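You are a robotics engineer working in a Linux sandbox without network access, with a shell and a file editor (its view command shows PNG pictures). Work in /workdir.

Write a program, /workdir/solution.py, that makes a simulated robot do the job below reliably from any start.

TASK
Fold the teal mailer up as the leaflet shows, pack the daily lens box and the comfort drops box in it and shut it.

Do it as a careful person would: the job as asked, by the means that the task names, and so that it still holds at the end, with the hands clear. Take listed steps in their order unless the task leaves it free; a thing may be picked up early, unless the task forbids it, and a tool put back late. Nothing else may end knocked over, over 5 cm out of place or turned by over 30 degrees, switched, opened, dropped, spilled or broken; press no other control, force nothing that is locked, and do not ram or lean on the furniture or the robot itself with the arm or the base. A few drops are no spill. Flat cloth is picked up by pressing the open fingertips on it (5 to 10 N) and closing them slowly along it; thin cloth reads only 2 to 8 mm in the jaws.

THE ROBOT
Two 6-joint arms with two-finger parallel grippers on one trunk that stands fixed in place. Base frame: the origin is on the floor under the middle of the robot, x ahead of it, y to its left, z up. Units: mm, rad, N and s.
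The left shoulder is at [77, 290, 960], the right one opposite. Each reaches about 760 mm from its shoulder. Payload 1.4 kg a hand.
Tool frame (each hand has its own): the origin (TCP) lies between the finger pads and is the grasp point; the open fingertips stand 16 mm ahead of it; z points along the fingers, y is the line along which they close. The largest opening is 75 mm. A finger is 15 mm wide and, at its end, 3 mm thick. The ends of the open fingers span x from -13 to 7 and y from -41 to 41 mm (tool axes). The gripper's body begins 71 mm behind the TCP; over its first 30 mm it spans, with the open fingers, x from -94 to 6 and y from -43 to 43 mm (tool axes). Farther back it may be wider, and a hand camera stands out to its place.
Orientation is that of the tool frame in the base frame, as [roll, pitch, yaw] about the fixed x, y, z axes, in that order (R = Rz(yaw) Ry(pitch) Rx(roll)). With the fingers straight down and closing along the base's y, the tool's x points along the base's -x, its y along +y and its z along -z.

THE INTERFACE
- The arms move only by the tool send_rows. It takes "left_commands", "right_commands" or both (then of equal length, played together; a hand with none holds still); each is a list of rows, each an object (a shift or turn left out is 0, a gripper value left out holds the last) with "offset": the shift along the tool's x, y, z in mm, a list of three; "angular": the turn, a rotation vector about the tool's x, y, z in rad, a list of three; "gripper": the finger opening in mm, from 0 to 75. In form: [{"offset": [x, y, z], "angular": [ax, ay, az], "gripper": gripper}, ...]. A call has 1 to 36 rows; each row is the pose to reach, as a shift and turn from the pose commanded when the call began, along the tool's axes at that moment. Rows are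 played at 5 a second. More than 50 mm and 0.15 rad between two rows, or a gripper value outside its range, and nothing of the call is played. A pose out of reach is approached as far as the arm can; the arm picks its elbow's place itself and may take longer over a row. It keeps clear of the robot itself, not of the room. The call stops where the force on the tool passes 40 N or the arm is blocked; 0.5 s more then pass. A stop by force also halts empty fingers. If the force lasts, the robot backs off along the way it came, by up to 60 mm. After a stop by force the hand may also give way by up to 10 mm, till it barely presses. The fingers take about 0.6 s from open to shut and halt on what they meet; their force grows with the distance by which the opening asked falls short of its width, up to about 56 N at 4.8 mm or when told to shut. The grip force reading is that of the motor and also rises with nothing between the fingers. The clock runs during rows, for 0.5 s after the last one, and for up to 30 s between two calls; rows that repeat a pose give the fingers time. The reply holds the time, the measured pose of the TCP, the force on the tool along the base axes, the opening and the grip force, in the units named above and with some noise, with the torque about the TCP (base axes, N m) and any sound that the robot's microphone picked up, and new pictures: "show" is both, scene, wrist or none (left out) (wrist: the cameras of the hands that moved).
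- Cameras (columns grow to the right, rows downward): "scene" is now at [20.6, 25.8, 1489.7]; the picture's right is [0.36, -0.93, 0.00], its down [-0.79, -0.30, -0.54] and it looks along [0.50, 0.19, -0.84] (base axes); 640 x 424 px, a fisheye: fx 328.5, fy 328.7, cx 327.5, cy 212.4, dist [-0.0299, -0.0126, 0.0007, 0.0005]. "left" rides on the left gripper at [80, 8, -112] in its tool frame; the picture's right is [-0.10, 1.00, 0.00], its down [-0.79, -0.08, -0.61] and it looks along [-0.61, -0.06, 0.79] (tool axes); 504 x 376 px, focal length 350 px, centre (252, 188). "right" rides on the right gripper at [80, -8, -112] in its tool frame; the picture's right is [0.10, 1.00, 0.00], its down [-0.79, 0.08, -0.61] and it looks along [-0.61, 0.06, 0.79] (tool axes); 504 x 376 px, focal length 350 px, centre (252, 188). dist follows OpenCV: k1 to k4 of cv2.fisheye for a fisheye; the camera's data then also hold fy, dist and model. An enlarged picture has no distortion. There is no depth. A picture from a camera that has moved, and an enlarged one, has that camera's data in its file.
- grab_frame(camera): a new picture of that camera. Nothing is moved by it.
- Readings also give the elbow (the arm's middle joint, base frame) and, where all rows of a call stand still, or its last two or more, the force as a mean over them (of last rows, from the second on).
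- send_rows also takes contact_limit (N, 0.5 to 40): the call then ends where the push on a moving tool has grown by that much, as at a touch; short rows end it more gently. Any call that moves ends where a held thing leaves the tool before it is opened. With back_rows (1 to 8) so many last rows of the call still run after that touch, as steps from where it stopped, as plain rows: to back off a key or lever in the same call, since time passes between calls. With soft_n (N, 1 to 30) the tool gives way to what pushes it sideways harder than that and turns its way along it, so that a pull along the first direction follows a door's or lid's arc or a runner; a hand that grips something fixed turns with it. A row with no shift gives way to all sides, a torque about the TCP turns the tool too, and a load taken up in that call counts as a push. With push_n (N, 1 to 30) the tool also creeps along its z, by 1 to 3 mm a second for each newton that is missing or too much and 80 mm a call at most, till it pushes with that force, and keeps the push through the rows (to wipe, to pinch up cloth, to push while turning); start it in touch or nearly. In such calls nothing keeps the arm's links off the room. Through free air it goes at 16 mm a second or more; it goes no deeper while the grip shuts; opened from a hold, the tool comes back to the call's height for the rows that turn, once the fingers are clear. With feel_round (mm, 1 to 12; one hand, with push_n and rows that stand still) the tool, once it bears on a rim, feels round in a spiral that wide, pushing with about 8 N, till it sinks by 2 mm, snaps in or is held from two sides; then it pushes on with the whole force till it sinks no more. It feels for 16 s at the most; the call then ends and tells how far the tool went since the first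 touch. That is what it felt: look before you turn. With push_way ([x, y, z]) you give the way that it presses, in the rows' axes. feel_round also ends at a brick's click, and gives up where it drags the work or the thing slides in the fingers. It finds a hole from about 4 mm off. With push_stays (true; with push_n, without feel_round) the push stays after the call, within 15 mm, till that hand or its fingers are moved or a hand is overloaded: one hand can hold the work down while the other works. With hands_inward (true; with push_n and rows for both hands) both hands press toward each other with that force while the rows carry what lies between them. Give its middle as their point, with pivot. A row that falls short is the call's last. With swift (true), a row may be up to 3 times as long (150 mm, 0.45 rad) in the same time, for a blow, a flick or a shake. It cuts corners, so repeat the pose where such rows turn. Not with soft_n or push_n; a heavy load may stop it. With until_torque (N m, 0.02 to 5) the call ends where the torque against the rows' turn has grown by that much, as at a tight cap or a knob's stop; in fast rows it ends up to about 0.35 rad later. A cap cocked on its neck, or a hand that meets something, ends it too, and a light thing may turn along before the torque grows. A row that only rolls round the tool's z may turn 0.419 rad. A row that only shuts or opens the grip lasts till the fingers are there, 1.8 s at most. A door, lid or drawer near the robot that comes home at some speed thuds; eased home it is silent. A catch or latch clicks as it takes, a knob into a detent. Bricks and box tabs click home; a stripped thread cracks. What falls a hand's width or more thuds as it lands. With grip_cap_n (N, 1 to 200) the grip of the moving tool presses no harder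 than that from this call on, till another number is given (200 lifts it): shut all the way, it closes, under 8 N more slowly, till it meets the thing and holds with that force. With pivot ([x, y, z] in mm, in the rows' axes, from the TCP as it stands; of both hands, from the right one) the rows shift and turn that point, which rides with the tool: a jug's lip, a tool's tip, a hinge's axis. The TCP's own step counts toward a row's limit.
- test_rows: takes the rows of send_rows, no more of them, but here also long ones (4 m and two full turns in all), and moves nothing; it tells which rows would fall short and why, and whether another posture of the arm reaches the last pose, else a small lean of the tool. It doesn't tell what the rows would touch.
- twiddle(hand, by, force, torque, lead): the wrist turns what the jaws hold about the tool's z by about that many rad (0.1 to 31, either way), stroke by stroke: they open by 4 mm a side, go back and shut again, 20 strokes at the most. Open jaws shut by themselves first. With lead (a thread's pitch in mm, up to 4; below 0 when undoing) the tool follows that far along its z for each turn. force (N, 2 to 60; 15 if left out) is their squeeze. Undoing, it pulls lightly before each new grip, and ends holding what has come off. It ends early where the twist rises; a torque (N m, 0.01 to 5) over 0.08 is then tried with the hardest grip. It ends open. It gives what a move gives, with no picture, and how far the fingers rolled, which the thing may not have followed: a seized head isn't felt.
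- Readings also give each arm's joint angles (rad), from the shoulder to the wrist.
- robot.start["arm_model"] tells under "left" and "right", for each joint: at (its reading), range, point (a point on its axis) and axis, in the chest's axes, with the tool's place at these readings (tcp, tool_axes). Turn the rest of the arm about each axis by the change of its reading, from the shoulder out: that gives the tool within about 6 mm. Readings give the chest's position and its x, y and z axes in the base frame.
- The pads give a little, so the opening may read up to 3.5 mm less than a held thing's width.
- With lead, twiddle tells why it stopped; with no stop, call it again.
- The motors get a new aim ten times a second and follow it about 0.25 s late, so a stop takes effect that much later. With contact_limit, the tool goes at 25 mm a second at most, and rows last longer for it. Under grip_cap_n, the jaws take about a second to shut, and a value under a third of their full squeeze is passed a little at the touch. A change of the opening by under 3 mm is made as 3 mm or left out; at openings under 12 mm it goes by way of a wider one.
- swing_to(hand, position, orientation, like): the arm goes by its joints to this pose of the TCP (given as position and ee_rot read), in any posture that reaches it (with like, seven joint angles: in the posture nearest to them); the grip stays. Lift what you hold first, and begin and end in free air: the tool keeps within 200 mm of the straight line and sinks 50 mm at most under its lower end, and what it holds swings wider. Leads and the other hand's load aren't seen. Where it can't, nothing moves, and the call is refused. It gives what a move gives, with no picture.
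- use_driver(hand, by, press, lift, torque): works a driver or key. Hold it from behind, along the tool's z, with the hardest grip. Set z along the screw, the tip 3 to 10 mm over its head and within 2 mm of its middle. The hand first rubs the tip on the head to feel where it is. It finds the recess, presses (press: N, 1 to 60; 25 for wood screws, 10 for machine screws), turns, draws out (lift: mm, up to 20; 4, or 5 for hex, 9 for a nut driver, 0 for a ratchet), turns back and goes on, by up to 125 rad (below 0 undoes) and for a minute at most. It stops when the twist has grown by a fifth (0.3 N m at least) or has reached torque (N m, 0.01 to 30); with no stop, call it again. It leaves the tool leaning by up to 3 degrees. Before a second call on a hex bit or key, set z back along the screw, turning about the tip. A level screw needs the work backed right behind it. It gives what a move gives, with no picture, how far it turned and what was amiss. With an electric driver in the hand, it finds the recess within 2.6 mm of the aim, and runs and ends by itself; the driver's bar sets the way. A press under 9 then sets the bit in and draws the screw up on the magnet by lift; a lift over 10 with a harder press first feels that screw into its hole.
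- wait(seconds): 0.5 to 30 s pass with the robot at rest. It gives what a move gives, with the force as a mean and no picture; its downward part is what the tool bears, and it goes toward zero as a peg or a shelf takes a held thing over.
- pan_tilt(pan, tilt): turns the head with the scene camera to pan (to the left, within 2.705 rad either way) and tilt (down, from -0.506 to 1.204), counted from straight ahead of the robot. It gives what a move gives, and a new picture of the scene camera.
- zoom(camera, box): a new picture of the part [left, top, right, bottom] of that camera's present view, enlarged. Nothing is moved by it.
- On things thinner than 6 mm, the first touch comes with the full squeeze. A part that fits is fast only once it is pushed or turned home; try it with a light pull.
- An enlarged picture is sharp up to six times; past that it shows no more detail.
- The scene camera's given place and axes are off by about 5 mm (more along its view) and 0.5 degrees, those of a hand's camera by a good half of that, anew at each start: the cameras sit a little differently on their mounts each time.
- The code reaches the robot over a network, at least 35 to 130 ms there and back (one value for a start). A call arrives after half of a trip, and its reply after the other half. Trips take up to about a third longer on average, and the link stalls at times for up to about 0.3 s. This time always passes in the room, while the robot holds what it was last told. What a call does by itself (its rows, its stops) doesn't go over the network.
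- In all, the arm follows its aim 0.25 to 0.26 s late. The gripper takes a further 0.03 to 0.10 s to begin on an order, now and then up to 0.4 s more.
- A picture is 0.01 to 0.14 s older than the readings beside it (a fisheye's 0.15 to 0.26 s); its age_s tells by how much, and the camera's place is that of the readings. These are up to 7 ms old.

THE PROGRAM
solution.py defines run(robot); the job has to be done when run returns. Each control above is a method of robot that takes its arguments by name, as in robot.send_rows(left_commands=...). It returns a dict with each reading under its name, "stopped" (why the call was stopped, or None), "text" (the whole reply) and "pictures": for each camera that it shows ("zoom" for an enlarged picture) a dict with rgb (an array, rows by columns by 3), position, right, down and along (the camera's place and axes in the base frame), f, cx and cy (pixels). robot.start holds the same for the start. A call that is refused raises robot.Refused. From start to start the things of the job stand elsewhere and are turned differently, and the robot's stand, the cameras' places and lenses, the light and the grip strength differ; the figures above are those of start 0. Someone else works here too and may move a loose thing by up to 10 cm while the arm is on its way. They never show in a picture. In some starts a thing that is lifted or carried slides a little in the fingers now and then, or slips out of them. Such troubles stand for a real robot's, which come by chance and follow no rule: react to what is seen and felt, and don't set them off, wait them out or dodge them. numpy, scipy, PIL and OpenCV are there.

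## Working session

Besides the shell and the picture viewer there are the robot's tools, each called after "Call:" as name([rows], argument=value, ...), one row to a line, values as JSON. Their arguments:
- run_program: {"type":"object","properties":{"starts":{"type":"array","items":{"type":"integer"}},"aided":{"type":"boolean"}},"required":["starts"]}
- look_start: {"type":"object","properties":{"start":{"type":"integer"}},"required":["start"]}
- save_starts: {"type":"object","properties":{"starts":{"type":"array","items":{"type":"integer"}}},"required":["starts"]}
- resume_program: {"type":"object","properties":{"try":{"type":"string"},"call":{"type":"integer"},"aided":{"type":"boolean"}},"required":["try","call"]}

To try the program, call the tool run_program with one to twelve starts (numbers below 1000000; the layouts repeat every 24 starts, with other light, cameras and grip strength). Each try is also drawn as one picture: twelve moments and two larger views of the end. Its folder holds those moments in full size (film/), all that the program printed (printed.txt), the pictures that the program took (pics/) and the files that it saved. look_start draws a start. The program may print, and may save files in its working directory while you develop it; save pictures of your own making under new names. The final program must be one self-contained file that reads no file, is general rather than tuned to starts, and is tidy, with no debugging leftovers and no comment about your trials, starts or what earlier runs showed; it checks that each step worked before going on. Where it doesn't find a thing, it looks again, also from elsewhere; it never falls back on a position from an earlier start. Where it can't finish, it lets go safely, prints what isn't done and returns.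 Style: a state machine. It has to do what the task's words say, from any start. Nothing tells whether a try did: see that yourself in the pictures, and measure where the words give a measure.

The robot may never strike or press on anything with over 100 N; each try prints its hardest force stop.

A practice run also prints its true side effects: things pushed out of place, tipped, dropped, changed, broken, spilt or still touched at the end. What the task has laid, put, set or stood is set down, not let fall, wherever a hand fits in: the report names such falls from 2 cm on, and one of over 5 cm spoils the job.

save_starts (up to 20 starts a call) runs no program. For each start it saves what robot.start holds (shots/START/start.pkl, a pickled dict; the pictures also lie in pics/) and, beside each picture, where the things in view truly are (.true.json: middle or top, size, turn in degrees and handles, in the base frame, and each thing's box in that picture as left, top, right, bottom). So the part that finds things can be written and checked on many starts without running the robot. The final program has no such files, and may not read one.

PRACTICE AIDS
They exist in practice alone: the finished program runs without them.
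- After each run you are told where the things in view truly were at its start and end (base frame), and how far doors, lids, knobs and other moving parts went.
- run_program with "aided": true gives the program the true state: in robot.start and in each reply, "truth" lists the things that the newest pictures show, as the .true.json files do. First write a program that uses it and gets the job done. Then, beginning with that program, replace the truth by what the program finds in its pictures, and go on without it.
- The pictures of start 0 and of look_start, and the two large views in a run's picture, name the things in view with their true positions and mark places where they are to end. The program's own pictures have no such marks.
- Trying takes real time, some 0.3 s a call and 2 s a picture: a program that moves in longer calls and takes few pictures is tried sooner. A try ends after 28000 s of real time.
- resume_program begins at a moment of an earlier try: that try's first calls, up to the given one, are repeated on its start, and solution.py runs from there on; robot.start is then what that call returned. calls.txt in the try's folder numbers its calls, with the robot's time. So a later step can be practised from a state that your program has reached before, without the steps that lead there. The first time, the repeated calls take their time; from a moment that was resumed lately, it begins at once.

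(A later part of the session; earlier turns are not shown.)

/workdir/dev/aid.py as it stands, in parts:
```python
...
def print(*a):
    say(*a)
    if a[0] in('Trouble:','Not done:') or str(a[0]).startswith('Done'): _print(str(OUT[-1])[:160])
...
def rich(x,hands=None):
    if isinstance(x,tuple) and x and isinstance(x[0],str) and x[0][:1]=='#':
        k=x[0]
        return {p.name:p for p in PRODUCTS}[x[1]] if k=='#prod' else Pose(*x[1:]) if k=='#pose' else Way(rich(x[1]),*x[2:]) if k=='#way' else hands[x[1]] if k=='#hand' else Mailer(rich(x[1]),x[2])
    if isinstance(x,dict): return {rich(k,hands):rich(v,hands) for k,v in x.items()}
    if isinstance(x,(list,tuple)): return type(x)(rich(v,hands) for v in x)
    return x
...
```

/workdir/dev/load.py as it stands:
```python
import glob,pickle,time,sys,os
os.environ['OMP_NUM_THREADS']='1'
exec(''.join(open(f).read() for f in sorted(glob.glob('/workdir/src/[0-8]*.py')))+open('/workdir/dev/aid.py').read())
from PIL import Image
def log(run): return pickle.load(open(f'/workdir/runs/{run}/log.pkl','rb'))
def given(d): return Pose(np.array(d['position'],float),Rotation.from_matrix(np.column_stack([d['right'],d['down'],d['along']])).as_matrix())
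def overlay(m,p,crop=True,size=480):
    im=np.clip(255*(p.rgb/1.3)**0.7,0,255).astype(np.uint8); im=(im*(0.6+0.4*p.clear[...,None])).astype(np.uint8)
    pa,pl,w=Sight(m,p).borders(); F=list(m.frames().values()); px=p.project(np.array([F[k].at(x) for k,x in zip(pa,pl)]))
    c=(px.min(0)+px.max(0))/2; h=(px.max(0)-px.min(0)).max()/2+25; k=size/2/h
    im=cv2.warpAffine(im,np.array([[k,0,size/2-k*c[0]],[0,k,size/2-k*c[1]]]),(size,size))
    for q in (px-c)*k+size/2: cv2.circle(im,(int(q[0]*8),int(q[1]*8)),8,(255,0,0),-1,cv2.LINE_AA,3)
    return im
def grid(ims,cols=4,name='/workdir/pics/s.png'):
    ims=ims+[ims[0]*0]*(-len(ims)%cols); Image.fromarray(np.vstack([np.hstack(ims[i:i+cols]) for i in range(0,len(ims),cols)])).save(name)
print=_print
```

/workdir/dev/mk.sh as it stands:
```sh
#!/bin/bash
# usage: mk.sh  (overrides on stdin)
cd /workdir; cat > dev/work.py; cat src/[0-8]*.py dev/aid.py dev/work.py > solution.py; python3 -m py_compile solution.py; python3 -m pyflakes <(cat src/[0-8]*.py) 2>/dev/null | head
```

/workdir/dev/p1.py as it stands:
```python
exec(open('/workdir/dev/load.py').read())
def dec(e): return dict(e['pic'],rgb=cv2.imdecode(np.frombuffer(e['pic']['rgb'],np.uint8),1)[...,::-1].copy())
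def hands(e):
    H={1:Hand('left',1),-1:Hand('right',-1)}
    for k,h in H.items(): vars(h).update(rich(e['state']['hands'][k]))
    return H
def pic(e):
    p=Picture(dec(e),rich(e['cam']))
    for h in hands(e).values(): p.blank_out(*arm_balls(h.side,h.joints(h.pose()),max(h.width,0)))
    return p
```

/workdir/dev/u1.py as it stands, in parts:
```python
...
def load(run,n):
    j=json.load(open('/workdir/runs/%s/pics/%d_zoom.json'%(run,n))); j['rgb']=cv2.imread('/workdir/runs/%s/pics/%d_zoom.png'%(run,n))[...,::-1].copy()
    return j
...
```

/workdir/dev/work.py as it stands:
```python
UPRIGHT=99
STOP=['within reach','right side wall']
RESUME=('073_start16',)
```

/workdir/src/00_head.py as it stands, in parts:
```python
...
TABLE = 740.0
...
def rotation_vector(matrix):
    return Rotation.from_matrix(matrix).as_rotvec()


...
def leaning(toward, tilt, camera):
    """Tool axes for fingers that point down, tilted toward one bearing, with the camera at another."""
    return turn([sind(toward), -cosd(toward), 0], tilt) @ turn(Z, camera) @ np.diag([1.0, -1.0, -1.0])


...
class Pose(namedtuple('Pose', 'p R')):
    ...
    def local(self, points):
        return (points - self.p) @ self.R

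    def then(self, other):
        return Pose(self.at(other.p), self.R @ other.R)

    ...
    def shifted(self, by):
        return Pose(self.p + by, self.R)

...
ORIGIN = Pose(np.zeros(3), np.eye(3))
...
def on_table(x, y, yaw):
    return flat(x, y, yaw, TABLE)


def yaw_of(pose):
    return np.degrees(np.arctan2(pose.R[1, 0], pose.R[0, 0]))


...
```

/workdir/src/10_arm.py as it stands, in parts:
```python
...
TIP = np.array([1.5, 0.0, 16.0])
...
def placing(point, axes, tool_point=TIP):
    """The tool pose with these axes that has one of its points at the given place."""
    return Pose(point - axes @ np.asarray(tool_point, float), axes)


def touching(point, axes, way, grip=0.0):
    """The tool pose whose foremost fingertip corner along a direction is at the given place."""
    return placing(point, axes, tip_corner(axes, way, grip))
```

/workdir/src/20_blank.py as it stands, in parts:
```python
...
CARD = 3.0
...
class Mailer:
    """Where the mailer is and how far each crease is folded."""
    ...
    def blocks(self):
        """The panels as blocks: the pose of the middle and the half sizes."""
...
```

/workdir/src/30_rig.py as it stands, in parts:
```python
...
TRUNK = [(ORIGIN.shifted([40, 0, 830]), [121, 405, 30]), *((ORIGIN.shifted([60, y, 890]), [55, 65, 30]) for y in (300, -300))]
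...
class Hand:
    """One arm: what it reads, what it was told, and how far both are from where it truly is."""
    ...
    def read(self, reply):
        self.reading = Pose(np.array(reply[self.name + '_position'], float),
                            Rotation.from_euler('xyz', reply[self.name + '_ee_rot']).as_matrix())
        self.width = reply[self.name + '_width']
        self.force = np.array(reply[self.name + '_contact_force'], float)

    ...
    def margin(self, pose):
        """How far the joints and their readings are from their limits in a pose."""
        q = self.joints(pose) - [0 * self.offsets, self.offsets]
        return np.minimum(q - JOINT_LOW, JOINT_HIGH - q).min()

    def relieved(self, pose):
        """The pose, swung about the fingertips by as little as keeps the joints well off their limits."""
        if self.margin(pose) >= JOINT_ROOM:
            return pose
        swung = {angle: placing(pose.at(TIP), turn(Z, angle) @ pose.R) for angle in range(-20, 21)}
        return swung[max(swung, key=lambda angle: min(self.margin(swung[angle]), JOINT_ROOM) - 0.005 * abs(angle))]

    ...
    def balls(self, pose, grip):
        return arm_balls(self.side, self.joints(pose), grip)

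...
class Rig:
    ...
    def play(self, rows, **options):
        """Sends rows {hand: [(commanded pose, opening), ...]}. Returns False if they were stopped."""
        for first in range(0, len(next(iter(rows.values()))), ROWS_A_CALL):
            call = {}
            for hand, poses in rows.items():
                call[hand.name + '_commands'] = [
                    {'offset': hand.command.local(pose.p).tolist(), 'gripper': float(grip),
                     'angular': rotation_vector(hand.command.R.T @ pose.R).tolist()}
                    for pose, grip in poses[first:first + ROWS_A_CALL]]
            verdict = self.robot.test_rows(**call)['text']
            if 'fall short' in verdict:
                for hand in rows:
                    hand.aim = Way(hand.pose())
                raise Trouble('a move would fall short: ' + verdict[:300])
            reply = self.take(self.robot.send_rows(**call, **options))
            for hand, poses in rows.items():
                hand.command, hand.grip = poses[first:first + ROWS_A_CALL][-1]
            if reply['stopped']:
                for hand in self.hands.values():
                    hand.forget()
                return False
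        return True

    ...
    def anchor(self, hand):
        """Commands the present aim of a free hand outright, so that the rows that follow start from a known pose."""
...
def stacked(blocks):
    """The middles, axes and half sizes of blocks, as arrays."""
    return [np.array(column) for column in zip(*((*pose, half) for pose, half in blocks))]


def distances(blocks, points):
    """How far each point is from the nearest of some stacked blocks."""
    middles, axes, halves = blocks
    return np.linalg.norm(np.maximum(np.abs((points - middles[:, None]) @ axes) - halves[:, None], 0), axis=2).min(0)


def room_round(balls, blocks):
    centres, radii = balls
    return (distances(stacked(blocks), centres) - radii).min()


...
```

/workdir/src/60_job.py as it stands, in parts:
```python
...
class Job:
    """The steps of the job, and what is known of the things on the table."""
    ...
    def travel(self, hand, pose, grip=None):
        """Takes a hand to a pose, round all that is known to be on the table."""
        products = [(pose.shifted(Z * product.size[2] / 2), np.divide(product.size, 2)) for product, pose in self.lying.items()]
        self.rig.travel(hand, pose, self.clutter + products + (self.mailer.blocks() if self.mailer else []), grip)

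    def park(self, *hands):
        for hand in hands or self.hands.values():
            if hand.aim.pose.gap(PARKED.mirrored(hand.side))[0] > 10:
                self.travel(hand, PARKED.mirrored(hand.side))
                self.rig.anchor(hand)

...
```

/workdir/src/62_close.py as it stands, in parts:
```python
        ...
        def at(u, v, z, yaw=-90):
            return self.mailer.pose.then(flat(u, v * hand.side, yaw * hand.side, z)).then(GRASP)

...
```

```bash
cd /workdir && cat > /tmp/s3.py <<'E'
exec(open('/workdir/dev/p1.py').read())
import json
seen={}
for f in sorted(glob.glob('/workdir/runs/0[4-7]*/log.pkl')):
    run=f.split('/')[-2]; n=int(run.split('start')[1])
    if n in seen: continue
    try:
        L=log(run); e=rich(L[-1]['state']['job']['edge']); b=rich(L[-1]['state']['job']['bench'])
        seen[n]=(np.round(e.p[:2]),round(yaw_of(e),1),np.round(b.p[:2]))
    except Exception as x: pass
for n in sorted(seen): print(n,seen[n])
j=json.load(open('/workdir/runs/079_start18/pics/144_zoom.json')); print(j)
E
python3 /tmp/s3.py
```

```text
0 (array([298., -50.]), np.float64(0.0), array([385., -50.]))
1 (array([290., -50.]), np.float64(-0.2), array([385., -50.]))
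2 (array([255.,  29.]), np.float64(0.8), array([385.,  29.]))
3 (array([227., -50.]), np.float64(0.5), array([385., -50.]))
4 (array([244.,  -7.]), np.float64(-0.2), array([385.,  -7.]))
5 (array([249.,  50.]), np.float64(-0.2), array([385.,  50.]))
6 (array([287.,  35.]), np.float64(-0.5), array([385.,  35.]))
7 (array([284., -25.]), np.float64(0.2), array([385., -25.]))
8 (array([247., -14.]), np.float64(1.2), array([385., -14.]))
9 (array([259.,  50.]), np.float64(-0.5), array([385.,  50.]))
10 (array([295., -50.]), np.float64(0.5), array([385., -50.]))
11 (array([244.,  50.]), np.float64(1.0), array([385.,  50.]))
12 (array([251.,  50.]), np.float64(0.8), array([385.,  50.]))
13 (array([300.,  22.]), np.float64(-0.8), array([385.,  22.]))
14 (array([247.,   7.]), np.float64(-0.8), array([385.,   7.]))
15 (array([233., -50.]), np.float64(-0.2), array([385., -50.]))
16 (array([253.,  50.]), np.float64(0.5), array([385.,  50.]))
{'position': [15.1, -0.1, 1479.9], 'right': [-0.0007, -1.0, 0.0], 'down': [-0.9122, 0.0006, -0.4097], 'along': [0.4097, -0.0003, -0.9122], 'f': 808.9, 'cx': 302.7, 'cy': 236.0, 'age_s': 0.214}
```

View /workdir/runs/079_start18/pics/144_zoom.png

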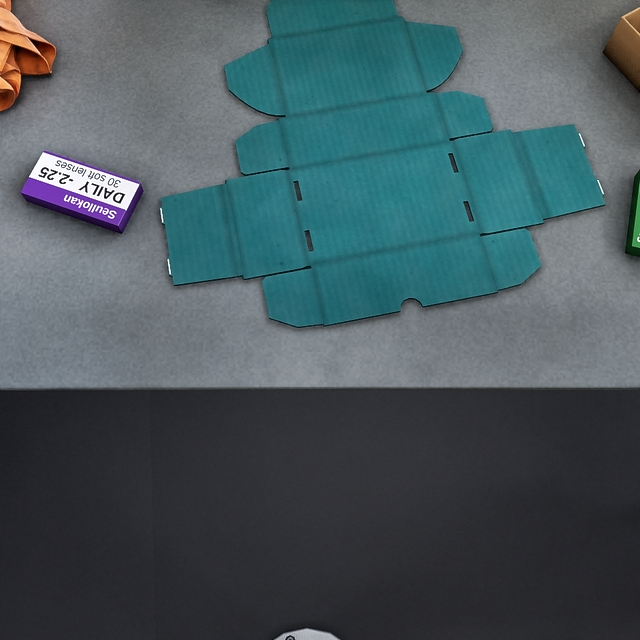

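```bash
cd /workdir; cat src/10_arm.py; ls runs | head -60 | tr '\n' ' '
```

```text
# ---------------------------------------------------------------- arms

JOINT_LOW = np.array([-2.583, -1.535, 0.3, -1.535, 0.035, -2.059])
JOINT_HIGH = np.array([3.019, 2.059, 3.054, 1.535, 3.106, 2.059])
JOINT_ROOM = 0.11       # rad that the joints are to keep from their limits
ARM_BASE = np.array([60.0, -300.0, 960.0])
UPPER_ARM, FOREARM, FOREARM_BEND, WRIST_LINK = 264.0, 252.24, 0.2402, 74.0
WRIST_IN_TOOL = np.array([-44.0, 0.0, -166.3])
STIFFNESS = np.array([300.0, 300.0, 300.0, 14.0, 10.0, 10.0])       # N m per rad
FRICTION_LAG = np.array([1.0, 4.5, 2.5, 10.0, 11.0, 10.0]) / 1000   # rad
GEAR_SAG = np.array([0.0, -0.6, -2.0, -8.0, -5.0, 0.0]) / 1000      # rad per N m of weight borne
LINK_WEIGHTS = np.array([6.9, 11.8, 9.5, 3.9, 5.9])
TIP = np.array([1.5, 0.0, 16.0])

# Capsules round the hand (link 0), wrist (1) and forearm (2): link, two ends, radius.
CAPSULES = np.array([
    (0, -5, 0, 5, -70, 0, -58, 8), (0, -5, 28, -85, -80, 28, -85, 17), (0, -5, -28, -85, -80, -28, -85, 17),
    (0, -44, 0, -100, -44, 0, -160, 34), (0, -20, -4, -122, 85, -8, -120, 8), (0, 86, -8, -120, 88, -8, -120, 17),
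    (1, 0, 0, 0, -55, 0, 0, 41), (1, -30, 0, -20, 0, 0, -74, 39), (1, 0, -15, -74, 0, 15, -74, 41),
    (2, 0, 0, 0, 0, 0, -200, 43)], float)
FINGER_BALLS = np.array([(1.5, 1, 13, 5), (-2, 2, 2, 8), (-5, 3, -12, 11), (-3, 5, -30, 11), (-24, 5, -30, 12),
                         (-3, 8, -52, 12), (-28, 8, -52, 13), (-55, 8, -52, 13)], float)


def right_arm(q):
    """Shoulder, elbow, both wrist joints, tool pose and the joints' axes of the right arm."""
    out = np.array([np.cos(q[0]), np.sin(q[0]), 0.0])
    across = cross(Z, out)
    upper, fore, link = (out * np.sin(a) + Z * np.cos(a) for a in (q[1], q[1] + q[2] - FOREARM_BEND, q[1:4].sum()))
    points = ARM_BASE + np.cumsum([20 * out, UPPER_ARM * upper, FOREARM * fore, WRIST_LINK * link], axis=0)
    normal = cross(across, link)
    z = np.cos(q[4]) * across + np.sin(q[4]) * link
    x = np.cos(q[5]) * normal + np.sin(q[5]) * cross(z, normal)
    axes = np.column_stack([x, cross(z, x), z])
    return points, Pose(points[3] - axes @ WRIST_IN_TOOL, axes), np.array([Z, across, across, across, normal, z])


def forward(side, q):
    return right_arm(q)[1].mirrored(-side)


def inverse(side, pose):
    """Joint angles for a tool pose. They lie beyond their limits where it is out of reach."""
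    pose = pose.mirrored(-side)
    wrist = pose.at(WRIST_IN_TOOL) - ARM_BASE
    bearing = np.arctan2(wrist[1], wrist[0])
    out = np.array([np.cos(bearing), np.sin(bearing), 0.0])
    across, z = cross(Z, out), pose.R[:, 2]
    link = unit(z - (z @ across) * across)
    normal = cross(across, link)
    joint = wrist - WRIST_LINK * link - 20 * out
    fold = np.clip((joint @ joint - UPPER_ARM ** 2 - FOREARM ** 2) / (2 * UPPER_ARM * FOREARM), -1, 1)
    shoulder = np.arctan2(joint @ out, joint[2]) - np.arctan2(FOREARM * np.sqrt(1 - fold ** 2), UPPER_ARM + FOREARM * fold)
    elbow = np.arccos(fold) + FOREARM_BEND
    pitch = (np.arctan2(link @ out, link[2]) - shoulder - elbow + np.pi) % (2 * np.pi) - np.pi
    return np.array([bearing, shoulder, elbow, pitch, np.arccos(np.clip(z @ across, -1, 1)),
                     np.arctan2(-pose.R[:, 1] @ normal, pose.R[:, 0] @ normal)])


def joint_torques(q, forces):
    """Torques in N m that right-arm forces [(last joint, point, force), ...] put on the joints."""
    points, _, axes = right_arm(q)
    origins = np.array([ARM_BASE, *points, points[3]])
    torques = np.zeros(6)
    for last, point, force in forces:
        torques[:last] += (np.cross(point - origins, force) * axes).sum(1)[:last] / 1000
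    return torques


def sag(q):
    """How far the links hang beyond what the motors read."""
    points, tool, _ = right_arm(q)
    places = [*points, tool.at(-40, 0, -90)]
    return -GEAR_SAG * joint_torques(q, [(min(i + 1, 5), p, -Z * w) for i, (p, w) in enumerate(zip(places, LINK_WEIGHTS))])


def arm_balls(side, q, grip):
    """Centres and radii of balls that cover fingers, hand, wrist and forearm."""
    points, tool, axes = right_arm(q)
    links = [tool]
    for a, b in ((points[2], points[3]), (points[1], points[2])):
        links.append(Pose(b, pointing(b - a, axes[1])))
    share = np.linspace(0, 1, 6)[:, None]
    centres = [links[int(c[0])].map(c[1:4] * (1 - share) + c[4:7] * share) for c in CAPSULES]
    for finger in (1, -1):
        centres.append(tool.map((FINGER_BALLS[:, :3] + Y * grip / 2) * [1, finger, 1]))
    radii = np.concatenate([np.repeat(CAPSULES[:, 7], 6), FINGER_BALLS[:, 3], FINGER_BALLS[:, 3]])
    return np.vstack(centres) * [1, -side, 1], radii


def tip_corner(axes, way, grip=0.0):
    """The corner of the fingertips that lies farthest along a direction, in tool axes."""
    corners = np.array([(x, y * (grip / 2 + 2.5), 16.0) for x in (-4, 7) for y in (1, -1)])
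    return corners[np.argmax(corners @ axes.T @ way)]


def placing(point, axes, tool_point=TIP):
    """The tool pose with these axes that has one of its points at the given place."""
    return Pose(point - axes @ np.asarray(tool_point, float), axes)


def touching(point, axes, way, grip=0.0):
    """The tool pose whose foremost fingertip corner along a direction is at the given place."""
    return placing(point, axes, tip_corner(axes, way, grip))


002_start1 003_start0 004_start0 005_start0 006_start0 007_start0 008_start0 009_start0 010_start0 011_start0 012_start0 013_start0 014_start0 015_start0 016_start0 017_start0 018_start0 019_start0 020_start0 021_start0 022_start0 023_start0 024_start0 025_start0 026_start0 027_start0 028_start0 029_start0 030_start0 031_start0 032_start0 033_start0 034_start0 035_start0 036_start0 037_start0 038_start0 039_start0 040_start1 040_start2 040_start3 040_start4 040_start5 040_start6 041_start0 042_start0 043_start0 044_start0 045_start0 046_start0 047_start0 048_start0 049_start0 050_start0 051_start0 052_start0 052_start1 052_start11 052_start4 053_start4 
```

Call:
save_starts(starts=[18])

```text
shots/18: start.pkl, pics/000_scene.true.json, pics/000_right.true.json, pics/000_left.true.json
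```

```bash
cd /workdir && cat > /tmp/v2.py <<'E'
exec(open('/workdir/dev/p1.py').read())
import json
fs=sorted(f for f in glob.glob('/workdir/runs/079_start18/pics/*.json') if ('left' in f or 'right' in f) and int(f.split('/')[-1][:3])<140)
ims=[]
for f in fs:
    j=json.load(open(f)); im=cv2.imread(f[:-4]+'png')[...,::-1].copy(); P=given(j)
    n=0
    for x,c in ((150,(0,0,255)),(180,(255,0,0)),(210,(255,255,0))):
        for y in range(-600,601,20):
            l=P.local(np.array([x,y,740.]))
            if l[2]>30:
                u,v=j['cx']+j['f']*l[0]/l[2],j['cy']+j['f']*l[1]/l[2]
                if 0<=u<504 and 0<=v<376: cv2.circle(im,(int(u),int(v)),2,c,-1); n+=1
    if n>15: cv2.putText(im,f.split('/')[-1][:-5],(5,20),0,0.7,(255,255,255),2); ims.append(im)
print(len(fs),len(ims)); grid(ims[:8],4,'/tmp/v2.png')
E
python3 /tmp/v2.py
```

```text
22 4
```

View /tmp/v2.png

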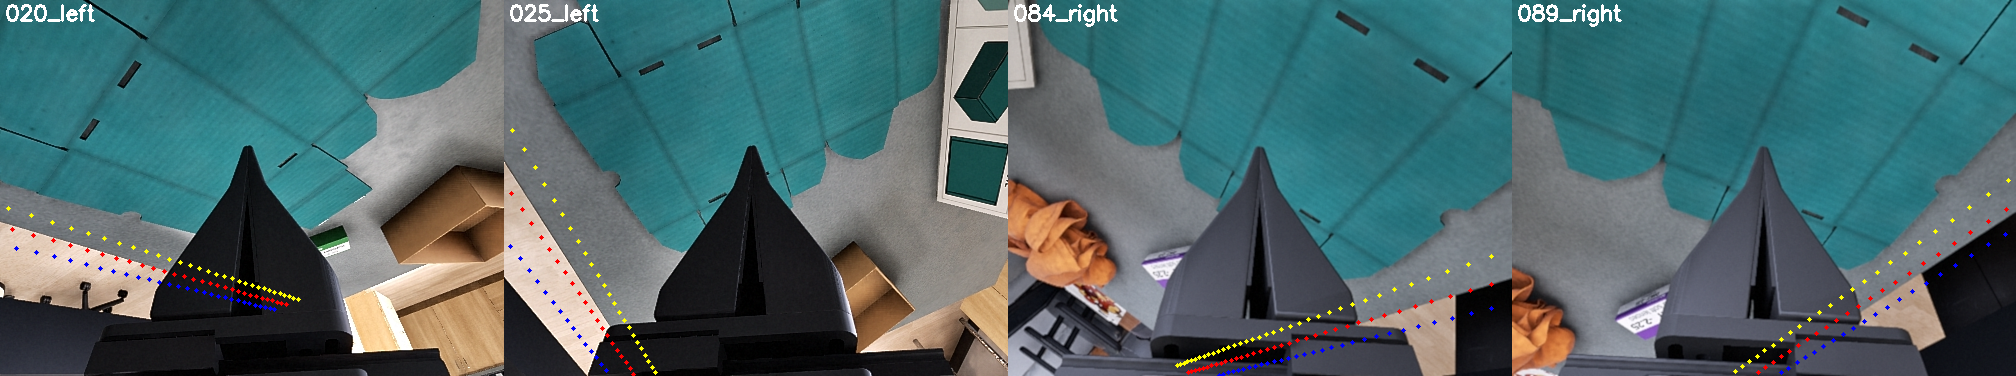

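```bash
cd /workdir && dev/mk.sh <<'E'
def run(robot):
    d=Job(robot); rig=d.rig; d.clutter=[(on_table(550,0,0),[300,700,60])]
    for h in rig.hands.values(): rig.anchor(h)
    d.park()
    h=rig.left; rnd=np.random.default_rng(1); out=[]
    rig.travel(h,placing(np.array([380.,120,900]),leaning(-90,20,130)),d.clutter,0)
    while len(out)<700:
        a=(rnd.uniform(-180,20),rnd.uniform(0,65),rnd.uniform(40,220)); p=np.array([rnd.uniform(150,330),rnd.uniform(-40,200),745.])
        pose=placing(p,leaning(*a)); up=pose.shifted([90,0,70])
        if min(h.margin(pose),h.margin(up))<0.08: continue
        r=room_round(h.balls(pose,0),TRUNK)
        if not -25<r<45 or room_round(h.balls(up,0),TRUNK)<35: continue
        rows=[{'offset':h.command.local(x.p).tolist(),'angular':rotation_vector(h.command.R.T@x.R).tolist(),'gripper':0.} for x in (up,pose)]
        try: t=robot.test_rows(left_commands=rows)['text']
        except Exception as e: t='refused '+str(e)
        out.append((a,p,r,t))
    pickle.dump(out,open('probe.pkl','wb'))
E
```

```text
(no output)
```

Call:
run_program(starts=[18], aided=true)

```text
start 18: the program ran to its end; ended at 100 s after 712 calls; force stops 0; side effects: none; picture: runs/081_start18/film.png
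truly, at the start (base frame, mm): teal mailer middle [383.0, -78.0, 741.0], turned -79.0 degrees; daily lens box middle [391.0, 225.0, 750.0], turned 70.0 degrees; teal mailer inside top [387.0, -77.0, 743.0], turned -79.0 degrees; comfort drops box middle [364.0, -347.0, 749.0], turned -16.0 degrees; teal mailer left front ear middle [280.0, 12.0, 741.0], turned to -0.0 degrees (shut 90.0, open 0.0); teal mailer right wall top middle [414.0, -229.0, 741.0], turned to 0.0 degrees (shut 90.0, open 0.0); teal mailer right inner wall middle [421.0, -263.0, 741.0], turned to 0.0 degrees (shut 90.0, open 0.0); teal mailer right front ear middle [322.0, -201.0, 741.0], turned to -0.0 degrees (shut 90.0, open 0.0); teal mailer right outer wall middle [407.0, -195.0, 741.0], turned to -0.0 degrees (shut 90.0, open 0.0); teal mailer left wall top middle [353.0, 74.0, 741.0], turned to 0.0 degrees (shut 90.0, open 0.0); teal mailer left outer wall middle [360.0, 40.0, 741.0], turned to -0.0 degrees (shut 90.0, open 0.0); teal mailer left inner wall middle [346.0, 108.0, 741.0], turned to 0.0 degrees (shut 90.0, open 0.0); teal mailer front wall middle [300.0, -94.0, 741.0], turned to 0.0 degrees (shut 90.0, open 0.0); teal mailer right back ear middle [487.0, -168.0, 741.0], turned to 0.0 degrees (shut 90.0, open 0.0); teal mailer left back ear middle [444.0, 46.0, 741.0], turned to 0.0 degrees (shut 90.0, open 0.0); teal mailer back wall middle [467.0, -61.0, 741.0], turned to -0.0 degrees (shut 90.0, open 0.0)
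truly, at the end (base frame, mm): teal mailer middle [383.0, -78.0, 741.0], turned -79.0 degrees; daily lens box middle [391.0, 225.0, 750.0], turned 70.0 degrees; teal mailer inside top [387.0, -77.0, 743.0], turned -79.0 degrees; comfort drops box middle [364.0, -347.0, 749.0], turned -16.0 degrees; teal mailer left inner wall middle [346.0, 108.0, 741.0], turned to 0.0 degrees (shut 90.0, open 0.0); teal mailer left wall top middle [353.0, 74.0, 741.0], turned to 0.0 degrees (shut 90.0, open 0.0); teal mailer left outer wall middle [360.0, 40.0, 741.0], turned to -0.0 degrees (shut 90.0, open 0.0); teal mailer left back ear middle [444.0, 46.0, 741.0], turned to 0.0 degrees (shut 90.0, open 0.0); teal mailer left front ear middle [280.0, 12.0, 741.0], turned to -0.0 degrees (shut 90.0, open 0.0); teal mailer left lid wing middle [530.0, 54.0, 741.0], turned to 0.0 degrees (shut 90.0, open 0.0); teal mailer back wall middle [467.0, -61.0, 741.0], turned to -0.0 degrees (shut 90.0, open 0.0); teal mailer front wall middle [300.0, -94.0, 741.0], turned to 0.0 degrees (shut 90.0, open 0.0); teal mailer lid middle [550.0, -44.0, 741.0], turned to -0.0 degrees (shut 90.0, open 0.0); teal mailer right inner wall middle [421.0, -263.0, 741.0], turned to 0.0 degrees (shut 90.0, open 0.0); teal mailer tuck flap middle [628.0, -28.0, 741.0], turned to -0.0 degrees (shut 90.0, open 0.0); orange t-shirt middle [552.0, 387.0, 768.0], its own corners (two of the hem, then the upper outer ends) [[489.0, 405.0, 742.0], [518.0, 318.0, 742.0], [548.0, 291.0, 741.0], [508.0, 469.0, 741.0]], the middle of its top edge [652.0, 366.0, 742.0], 20% lying open
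truly, parts that move: teal mailer left front ear turns from 90 (shut) to 0 (open) degrees: -0 at the start, -0 to -0 on the way, -0 at the end; teal mailer right wall top turns from 90 (shut) to 0 (open) degrees: 0 at the start, 0 to 0 on the way, 0 at the end; teal mailer right inner wall turns from 90 (shut) to 0 (open) degrees: 0 at the start, 0 to 0 on the way, 0 at the end; teal mailer right front ear turns from 90 (shut) to 0 (open) degrees: -0 at the start, -0 to -0 on the way, -0 at the end; teal mailer right outer wall turns from 90 (shut) to 0 (open) degrees: -0 at the start, -0 to -0 on the way, -0 at the end; teal mailer left wall top turns from 90 (shut) to 0 (open) degrees: 0 at the start, 0 to 0 on the way, 0 at the end; teal mailer left outer wall turns from 90 (shut) to 0 (open) degrees: -0 at the start, -0 to -0 on the way, -0 at the end; teal mailer left inner wall turns from 90 (shut) to 0 (open) degrees: 0 at the start, 0 to 0 on the way, 0 at the end
```

```bash
cd /workdir && cat > /tmp/s4.py <<'E'
exec(open('/workdir/dev/p1.py').read())
import re,collections
O=pickle.load(open('/workdir/runs/081_start18/probe.pkl','rb'))
print(collections.Counter(re.sub(r'[-\d.]+','#',t)[:110] for a,p,r,t in O).most_common(6))
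h=Hand('left',1)
for lo in range(-25,45,5):
    s=[('fall short' in t) for a,p,r,t in O if lo<=r<lo+5]; print(lo,len(s),sum(s))
for a,p,r,t in sorted(O,key=lambda o:-o[2]):
    if 'fall short' in t and r>8:
        c,rad=h.balls(placing(p,leaning(*a)),0); i=np.argmin(distances(stacked(TRUNK),c)-rad)
        print(np.round(a),np.round(p),round(r),i//6,np.round(c[i]),t[28:110])
E
python3 /tmp/s4.py | head -60
```

```text
[('every row is in reach', 413), ("left hand would fall short: row # (row #: the arm would meet the robot's body; short by # mm and # rad; no cle", 287)]
-25 21 21
-20 160 160
-15 40 39
-10 45 44
-5 47 13
0 60 9
5 46 1
10 58 0
15 29 0
20 47 0
25 43 0
30 38 0
35 31 0
40 35 0
```

```bash
cd /workdir && cat > /tmp/s5.py <<'E'
exec(open('/workdir/dev/p1.py').read())
h=Hand('left',1)
def comfort(pose):
    p=h.relieved(pose) if 0 else pose
    m=h.margin(p)
    return (m,room_round(h.balls(p,0),TRUNK) if m>0 else -99)
def score(spot,es,ys=(-50,0,50),ups=(0,28)):
    r=np.array([comfort(on_table(e+88,y,0).then(spot).shifted(Z*u)) for e in es for y in ys for u in ups]); return r.min(0)
print('now tipper',[(e,np.round(score(touching(np.array([-109,25,CARD]),leaning(-140,27,105),-Z),[e]),2).tolist()) for e in (180,190,210,225,250,300)])
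print('now hold',[(e,np.round(score(touching(np.array([-15,30,CARD]),leaning(-32,37,105),-Z),[e]),2).tolist()) for e in (180,190,210,225,250,300)])
for u,t in ((35,0),(35,-15),(0,0),(-10,15),(-25,25),(-35,40)):
    print('drag',u,t,[(e,np.round(score(touching(np.array([u,120,CARD]),leaning(0,t,180),-Z),[e]),2).tolist()) for e in (180,190,210,225,250,300)])
res=[]
for a in every(range(-200,-100,10),range(25,66,5),range(40,220,10),(25,55)):
    spot=touching(np.array([-109,a[3],CARD]),leaning(*a[:3]),-Z)
    if h.margin(on_table(278,0,0).then(spot))<0.15: continue
    s=score(spot,(180,225)); res.append((min(s[0]*100,s[1]),a,s))
res.sort(key=lambda r:-r[0])
for r in res[:15]: print(r[1],np.round(r[2],2).tolist())
print('best for each tilt')
for t in range(25,66,5):
    r=[r for r in res if r[1][1]==t]
    if r: print(r[0][1],np.round(r[0][2],2).tolist())
E
time python3 /tmp/s5.py
```

```text
now tipper [(180, [0.74, -7.5]), (190, [0.77, 2.5]), (210, [0.84, 22.5]), (225, [0.89, 37.5]), (250, [0.82, 62.5]), (300, [0.67, 112.5])]
now hold [(180, [0.36, 0.71]), (190, [0.37, 9.48]), (210, [0.41, 23.41]), (225, [0.45, 33.23]), (250, [0.51, 52.71]), (300, [0.66, 97.1])]
drag 35 0 [(180, [0.86, 36.49]), (190, [0.84, 45.94]), (210, [0.8, 65.23]), (225, [0.77, 79.88]), (250, [0.72, 104.49]), (300, [0.58, 154.06])]
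drag 35 -15 [(180, [0.56, 79.23]), (190, [0.54, 88.49]), (210, [0.48, 107.34]), (225, [0.44, 121.69]), (250, [0.35, 145.87]), (300, [0.09, 194.8])]
drag 0 0 [(180, [0.75, 7.21]), (190, [0.79, 14.4]), (210, [0.86, 31.85]), (225, [0.84, 45.94]), (250, [0.79, 70.1]), (300, [0.68, 119.33])]
drag -10 15 [(180, [0.5, -17.0]), (190, [0.54, -17.0]), (210, [0.61, -3.44]), (225, [0.66, 11.56]), (250, [0.76, 36.56]), (300, [0.97, 86.56])]
drag -25 25 [(180, [0.31, -17.0]), (190, [0.34, -17.0]), (210, [0.4, -17.0]), (225, [0.44, -17.0]), (250, [0.53, 4.11]), (300, [0.71, 54.11])]
drag -35 40 [(180, [0.11, -17.0]), (190, [0.13, -17.0]), (210, [0.17, -17.0]), (225, [0.2, -17.0]), (250, [0.27, -17.0]), (300, [0.43, 25.53])]
(-150, 65, 200, 55) [0.3, 14.79]
(-150, 65, 200, 25) [0.32, 14.79]
(-140, 65, 130, 55) [0.4, 14.5]
(-140, 65, 130, 25) [0.41, 14.5]
(-150, 65, 120, 55) [0.23, 14.39]
(-150, 65, 120, 25) [0.24, 14.39]
(-140, 65, 210, 25) [0.42, 14.26]
(-140, 65, 210, 55) [0.45, 14.26]
(-150, 65, 190, 25) [0.31, 14.13]
(-150, 65, 190, 55) [0.29, 14.13]
(-150, 65, 210, 55) [0.32, 14.1]
(-150, 65, 210, 25) [0.34, 14.1]
(-160, 60, 200, 55) [0.24, 14.03]
(-160, 60, 200, 25) [0.22, 14.03]
(-160, 65, 210, 55) [0.15, 13.89]
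best for each tilt
(-180, 25, 180, 25) [0.49, 0.48]
(-180, 30, 180, 55) [0.47, 2.9]
(-180, 35, 180, 55) [0.38, 5.29]
(-180, 40, 180, 25) [0.22, 7.66]
(-180, 45, 180, 55) [0.19, 9.99]
(-170, 50, 190, 55) [0.25, 11.89]
(-160, 55, 200, 55) [0.34, 12.87]
(-160, 60, 200, 55) [0.24, 14.03]
(-150, 65, 200, 55) [0.3, 14.79]
real	0m9.575s
user	0m9.486s
sys	0m0.040s
```

```bash
cd /workdir && cat > /tmp/s6.py <<'E'
exec(open('/workdir/dev/p1.py').read())
h=Hand('left',1)
def comfort(pose,e):
    m=h.margin(pose)
    if m<0: return m,-99,-99
    c,r=h.balls(pose,0); far=np.linalg.norm(c-pose.at(TIP),axis=1)>45
    return m,room_round((c,r),TRUNK),((c[:,2]-TABLE-3-np.maximum(c[:,0]-e,0)*0.21)*0.98-r)[far].min()
def score(spot,es,ys=(-50,0,50),ups=((0,0,0),(18,0,24))):
    return np.array([comfort(on_table(e+88,y,0).then(spot).shifted(np.array(u)),e) for e in es for y in ys for u in ups]).min(0)
print('now',[(e,np.round(score(touching(np.array([-109,25,CARD]),leaning(-140,27,105),-Z),[e]),2).tolist()) for e in (180,190,210,225,250,300)])
res=[]
for a in every(range(-200,-100,10),range(25,66,5),range(40,270,10),(25,)):
    spot=touching(np.array([-109,a[3],CARD]),leaning(*a[:3]),-Z)
    if h.margin(on_table(278,0,0).then(spot))<0.15: continue
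    s=score(spot,(185,225,300)); res.append((min(s[0]*100,s[1],s[2]*2),a,s))
res.sort(key=lambda r:-r[0])
for r in res[:15]: print(r[1],np.round(r[2],2).tolist())
print('best for each tilt')
for t in range(25,66,5):
    r=[r for r in res if r[1][1]==t]
    if r: print(r[0][1],np.round(r[0][2],2).tolist())
# the hold while the lid is swung up
res=[]
lids=[Mailer(ORIGIN,{'back':a}).blocks() for a in (7,60,90,110)]
def hold(a,e,y):
    P=on_table(e+88,y,0); spot=touching(np.array([a[3],30,CARD]),leaning(*a[:3]),-Z); pose=P.then(spot)
    m=h.margin(pose)
    if m<0: return m,-99,-99
    c,r=h.balls(pose,0); far=np.linalg.norm(c-pose.at(TIP),axis=1)>45
    return m,min(room_round((c,r),TRUNK),room_round((c+Z*22,r),TRUNK)),min(room_round((P.local(c[far]),r[far]),b) for b in lids)
print('hold now',np.round([hold((-32,37,105,-15),e,y) for e in (185,250) for y in (-50,50)],2).tolist())
for a in every(range(-100,-20,10),range(25,61,5),range(60,200,15),(-15,)):
    if hold(a,185,0)[0]<0.15: continue
    s=np.min([hold(a,e,y) for e in (185,300) for y in (-50,50)],0); res.append((min(s[0]*100,s[1],s[2]),a,s))
res.sort(key=lambda r:-r[0])
for r in res[:12]: print(r[1],np.round(r[2],2).tolist())
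E
time python3 /tmp/s6.py
```

```text
now [(180, [0.74, -7.5, 30.0]), (190, [0.77, 2.5, 30.0]), (210, [0.84, 22.5, 30.0]), (225, [0.85, 37.5, 30.0]), (250, [0.78, 62.5, 30.0]), (300, [0.63, 112.5, 30.0])]
(-140, 55, 100, 25) [0.29, 25.71, 13.62]
(-140, 50, 120, 25) [0.37, 24.74, 14.14]
(-140, 50, 110, 25) [0.38, 24.09, 16.3]
(-130, 55, 110, 25) [0.52, 23.13, 15.12]
(-150, 40, 120, 25) [0.29, 22.27, 16.48]
(-140, 50, 100, 25) [0.4, 22.21, 17.85]
(-150, 45, 100, 25) [0.24, 21.94, 19.22]
(-150, 45, 110, 25) [0.22, 23.87, 17.61]
(-150, 45, 120, 25) [0.25, 21.36, 14.3]
(-140, 55, 110, 25) [0.28, 27.57, 10.67]
(-140, 45, 110, 25) [0.47, 20.64, 19.58]
(-150, 40, 110, 25) [0.31, 20.18, 20.64]
(-140, 45, 120, 25) [0.46, 19.56, 17.32]
(-140, 45, 100, 25) [0.48, 18.74, 21.04]
(-130, 50, 110, 25) [0.6, 18.62, 18.44]
best for each tilt
(-180, 25, 180, 25) [0.19, 15.18, 9.11]
(-150, 30, 180, 25) [0.49, 15.92, 7.95]
(-160, 35, 110, 25) [0.18, 18.54, 20.16]
(-150, 40, 120, 25) [0.29, 22.27, 16.48]
(-150, 45, 100, 25) [0.24, 21.94, 19.22]
(-140, 50, 120, 25) [0.37, 24.74, 14.14]
(-140, 55, 100, 25) [0.29, 25.71, 13.62]
(-120, 60, 120, 25) [0.49, 14.72, 9.21]
(-110, 65, 130, 25) [0.4, 0.5, -0.88]
hold now [[0.77, 5.05, 14.0], [0.36, 5.05, 12.74], [0.88, 52.71, 11.83], [0.51, 52.71, 5.5]]
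(-70, 55, 90, -15) [0.09, 1.8, 1.6]
(-60, 50, 90, -15) [0.09, 0.09, 2.28]
(-40, 40, 105, -15) [0.28, 6.2, -0.39]
(-70, 50, 75, -15) [0.1, -0.53, 0.98]
(-40, 35, 90, -15) [0.34, 3.55, -0.84]
(-30, 35, 105, -15) [0.41, 7.9, -1.99]
(-50, 50, 120, -15) [0.11, 1.02, -2.02]
(-50, 50, 105, -15) [0.1, -2.68, 7.5]
(-30, 40, 105, -15) [0.33, -3.31, 13.39]
(-30, 30, 90, -15) [0.47, 5.99, -3.64]
(-50, 45, 90, -15) [0.16, -4.2, 7.72]
(-30, 25, 75, -15) [0.53, -3.94, -4.22]
real	0m10.403s
user	0m10.290s
sys	0m0.081s
```

```bash
cd /workdir && cat > /tmp/s7.py <<'E'
exec(open('/workdir/dev/p1.py').read())
h=Hand('left',1)
lids=[stacked(Mailer(ORIGIN,{'back':a}).blocks()) for a in (7,90,105)]; T=stacked(TRUNK)
def hold(a,e,y,who=False):
    P=on_table(e+88,y,0); spot=touching(np.array([a[3],a[4],CARD]),leaning(*a[:3]),-Z); pose=P.then(spot)
    m=h.margin(pose)
    if m<0: return m,-99,-99
    c,r=h.balls(pose,0); far=np.linalg.norm(c-pose.at(TIP),axis=1)>45
    if who: i=np.argmin(distances(T,c)-r); j=np.argmin(distances(lids[2],P.local(c))-r+99*~far); return i//6,np.round(c[i]),j//6,np.round(P.local(c[j]))
    return m,min((distances(T,c+Z*u)-r).min() for u in (0,22)),min((distances(b,P.local(c[far]))-r[far]).min() for b in lids)
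for y in (-50,0,50): print(y,np.round(hold((-32,37,105,-15,30),188,y),2).tolist(),hold((-32,37,105,-15,30),188,y,True))
res=[]
for a in every(range(-80,-5,8),range(25,56,4),range(70,150,12),(-15,-5,5,15),(30,60)):
    s=hold(a,188,0)
    if s[0]<0.2 or s[1]<8 or s[2]<8: continue
    s=np.min([hold(a,e,y) for e in (188,225) for y in (-50,50)],0); res.append((min(s[0]*100,s[1],s[2]),a,s))
res.sort(key=lambda r:-r[0])
for r in res[:14]: print(r[1],np.round(r[2],2).tolist())
E
time python3 /tmp/s7.py; cat dev/mock2.py
```

```text
-50 [0.77, 7.72, 27.24] (np.int64(3), array([199., -20., 878.]), np.int64(2), array([-29.,  -5., 134.]))
0 [0.56, 7.72, 27.24] (np.int64(3), array([199.,  30., 878.]), np.int64(2), array([-29.,  -5., 134.]))
50 [0.37, 7.72, 27.24] (np.int64(3), array([199.,  80., 878.]), np.int64(2), array([-29.,  -5., 134.]))
(-16, 29, 94, -5, 30) [0.6, 15.87, 15.85]
(-32, 37, 106, -5, 30) [0.39, 16.7, 15.5]
(-40, 37, 106, -15, 30) [0.33, 15.86, 15.18]
(-40, 41, 106, -5, 30) [0.29, 14.98, 15.58]
(-16, 33, 106, -5, 30) [0.56, 14.84, 16.41]
(-16, 33, 106, -5, 60) [0.44, 14.84, 15.43]
(-8, 25, 94, -15, 30) [0.69, 14.75, 17.02]
(-32, 33, 94, -5, 30) [0.44, 15.98, 14.68]
(-8, 25, 94, -15, 60) [0.57, 14.75, 14.55]
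(-40, 37, 94, -5, 30) [0.34, 14.34, 15.58]
(-16, 25, 82, -5, 30) [0.64, 15.44, 14.33]
(-8, 25, 82, -5, 30) [0.65, 14.27, 15.34]
(-32, 37, 94, 5, 30) [0.4, 14.21, 15.95]
(-32, 33, 106, -15, 30) [0.43, 15.23, 14.15]
# dry run of the whole machine with a kinematic robot and perception that echoes the belief
import sys,io,contextlib,copy,collections
exec(''.join(open(f).read() for f in sorted(__import__('glob').glob('/workdir/src/[0-8]*.py')))); import pickle,time,traceback
src=open('/workdir/dev/mock.py').read(); ns=globals(); Rot=Rotation
exec(src[src.index('class Mock'):src.index('W={};')].replace("if min(g,b)<10:","if min(g,b)<6:").replace("if x.filename=='<string>'][2]","if x.filename=='<string>' and x.name in dir(Job) and x.name!='work'][0]").replace("s.st[h+'_width']=r['gripper']","s.st[h+'_width']=max(r['gripper'],J.held.get(h,0))"))
class K(Job):
    held={}
    def note(s,*a): pass
    def sight(s,leeway=None): return s.mailer
    def find(s,p): return s.lying.setdefault(p,s.P[p])
    def survey(s):
        for h in s.hands.values(): s.rig.anchor(h)
        s.park(); s.mailer=Mailer(s.M); y=np.clip(s.M.p[1],-BENCH_SHIFT,BENCH_SHIFT); s.edge=on_table(s.E,y,0); s.bench=on_table(max(BENCH_X,s.E+85),y,0); s.clutter=s.C
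    def pick_up(s,p):
        global find_product
        find_product=lambda *a: s.lying[p]; s.eyes.from_hand=lambda h:None; return Job.pick_up(s,p)
    def rim_shows(s,side): return True
    def look_at_lid(s):
        global fit_lid
        fit_lid=lambda m,p:(m,1); s.eyes.from_hand=lambda h,**k:None; Job.look_at_lid(s)
    def check_pinch(s,h): pass
    def check_grip(s,p): pass
    def pinch(s,h): s.rig.settle(h); s.rig.set_grip(h,0)
    def under_hand(s,h,p,e,t): return e
    def seat_tabs(s,h): Job.seat_tabs(s,h); return True
    def pack(s,p): Job.pack(s,p); s.inside=p
    def lies_inside(s,p): return getattr(s,'inside',None) is p
LAY={0:(289,(461,-58,4),(450,282,140),(468,-362,-164),(652,387),(617,-518)),1:(292,(483,-112,-28),(498,208,85),(438,-487,-11),(652,337),(640,-480)),3:(222,(405,-84,4),(367,257,-1),(411,-413,107),(602,337),(600,-500)),
 6:(299,(476,39,15),(433,411,13),(473,-291,-51),(652,487),(650,-400)),7:(305,(460,-26,-12),(481,321,100),(492,-336,144),(652,400),(650,-480)),9:(237,(433,83,2),(435,349,10),(412,-283,-123),(602,487),(620,-380)),10:(297,(473,-134,4),(481,179,-64),(479,-438,-124),(652,290),(650,-560)),11:(243,(413,138,5),(445,401,125),(424,-233,-119),(602,537),(644,-346))}
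for n in map(int,sys.argv[1:]):
    e,M,a,b,c,d=LAY[n]; W={}; m=Mock(0); m.Refused=RuntimeError; J=K(m); J.E=e; J.M=on_table(*M); J.P={LENS:on_table(*a),DROPS:on_table(*b)}
    J.C=[(on_table(*c,0),[100,105,60]),(on_table(*d,0),[110,110,60]),(on_table(M[0]+340,0,0),[50,700,300])]
    o=io.StringIO(); t=time.time()
    class MM(Machine):
        def work(s):
            try: return Machine.work(s)
            except Trouble as e: print('Trouble from',s.step.name,[(f.name,f.lineno) for f in traceback.extract_tb(e.__traceback__)][2:5]); raise
    try:
        with contextlib.redirect_stdout(o): MM(J).run()
    except Exception as e: print('ERR',[(f.name,f.lineno) for f in traceback.extract_tb(e.__traceback__)][3:],repr(e))
    L=o.getvalue().splitlines(); print(n,len([l for l in L if l[:4]=='Step']),'steps',round(m.t),'s; cpu',round(time.time()-t),[l for l in L if l[:4]!='Step'][:6],L[-1:],W,flush=True)
real	0m3.308s
user	0m3.217s
sys	0m0.059s
```

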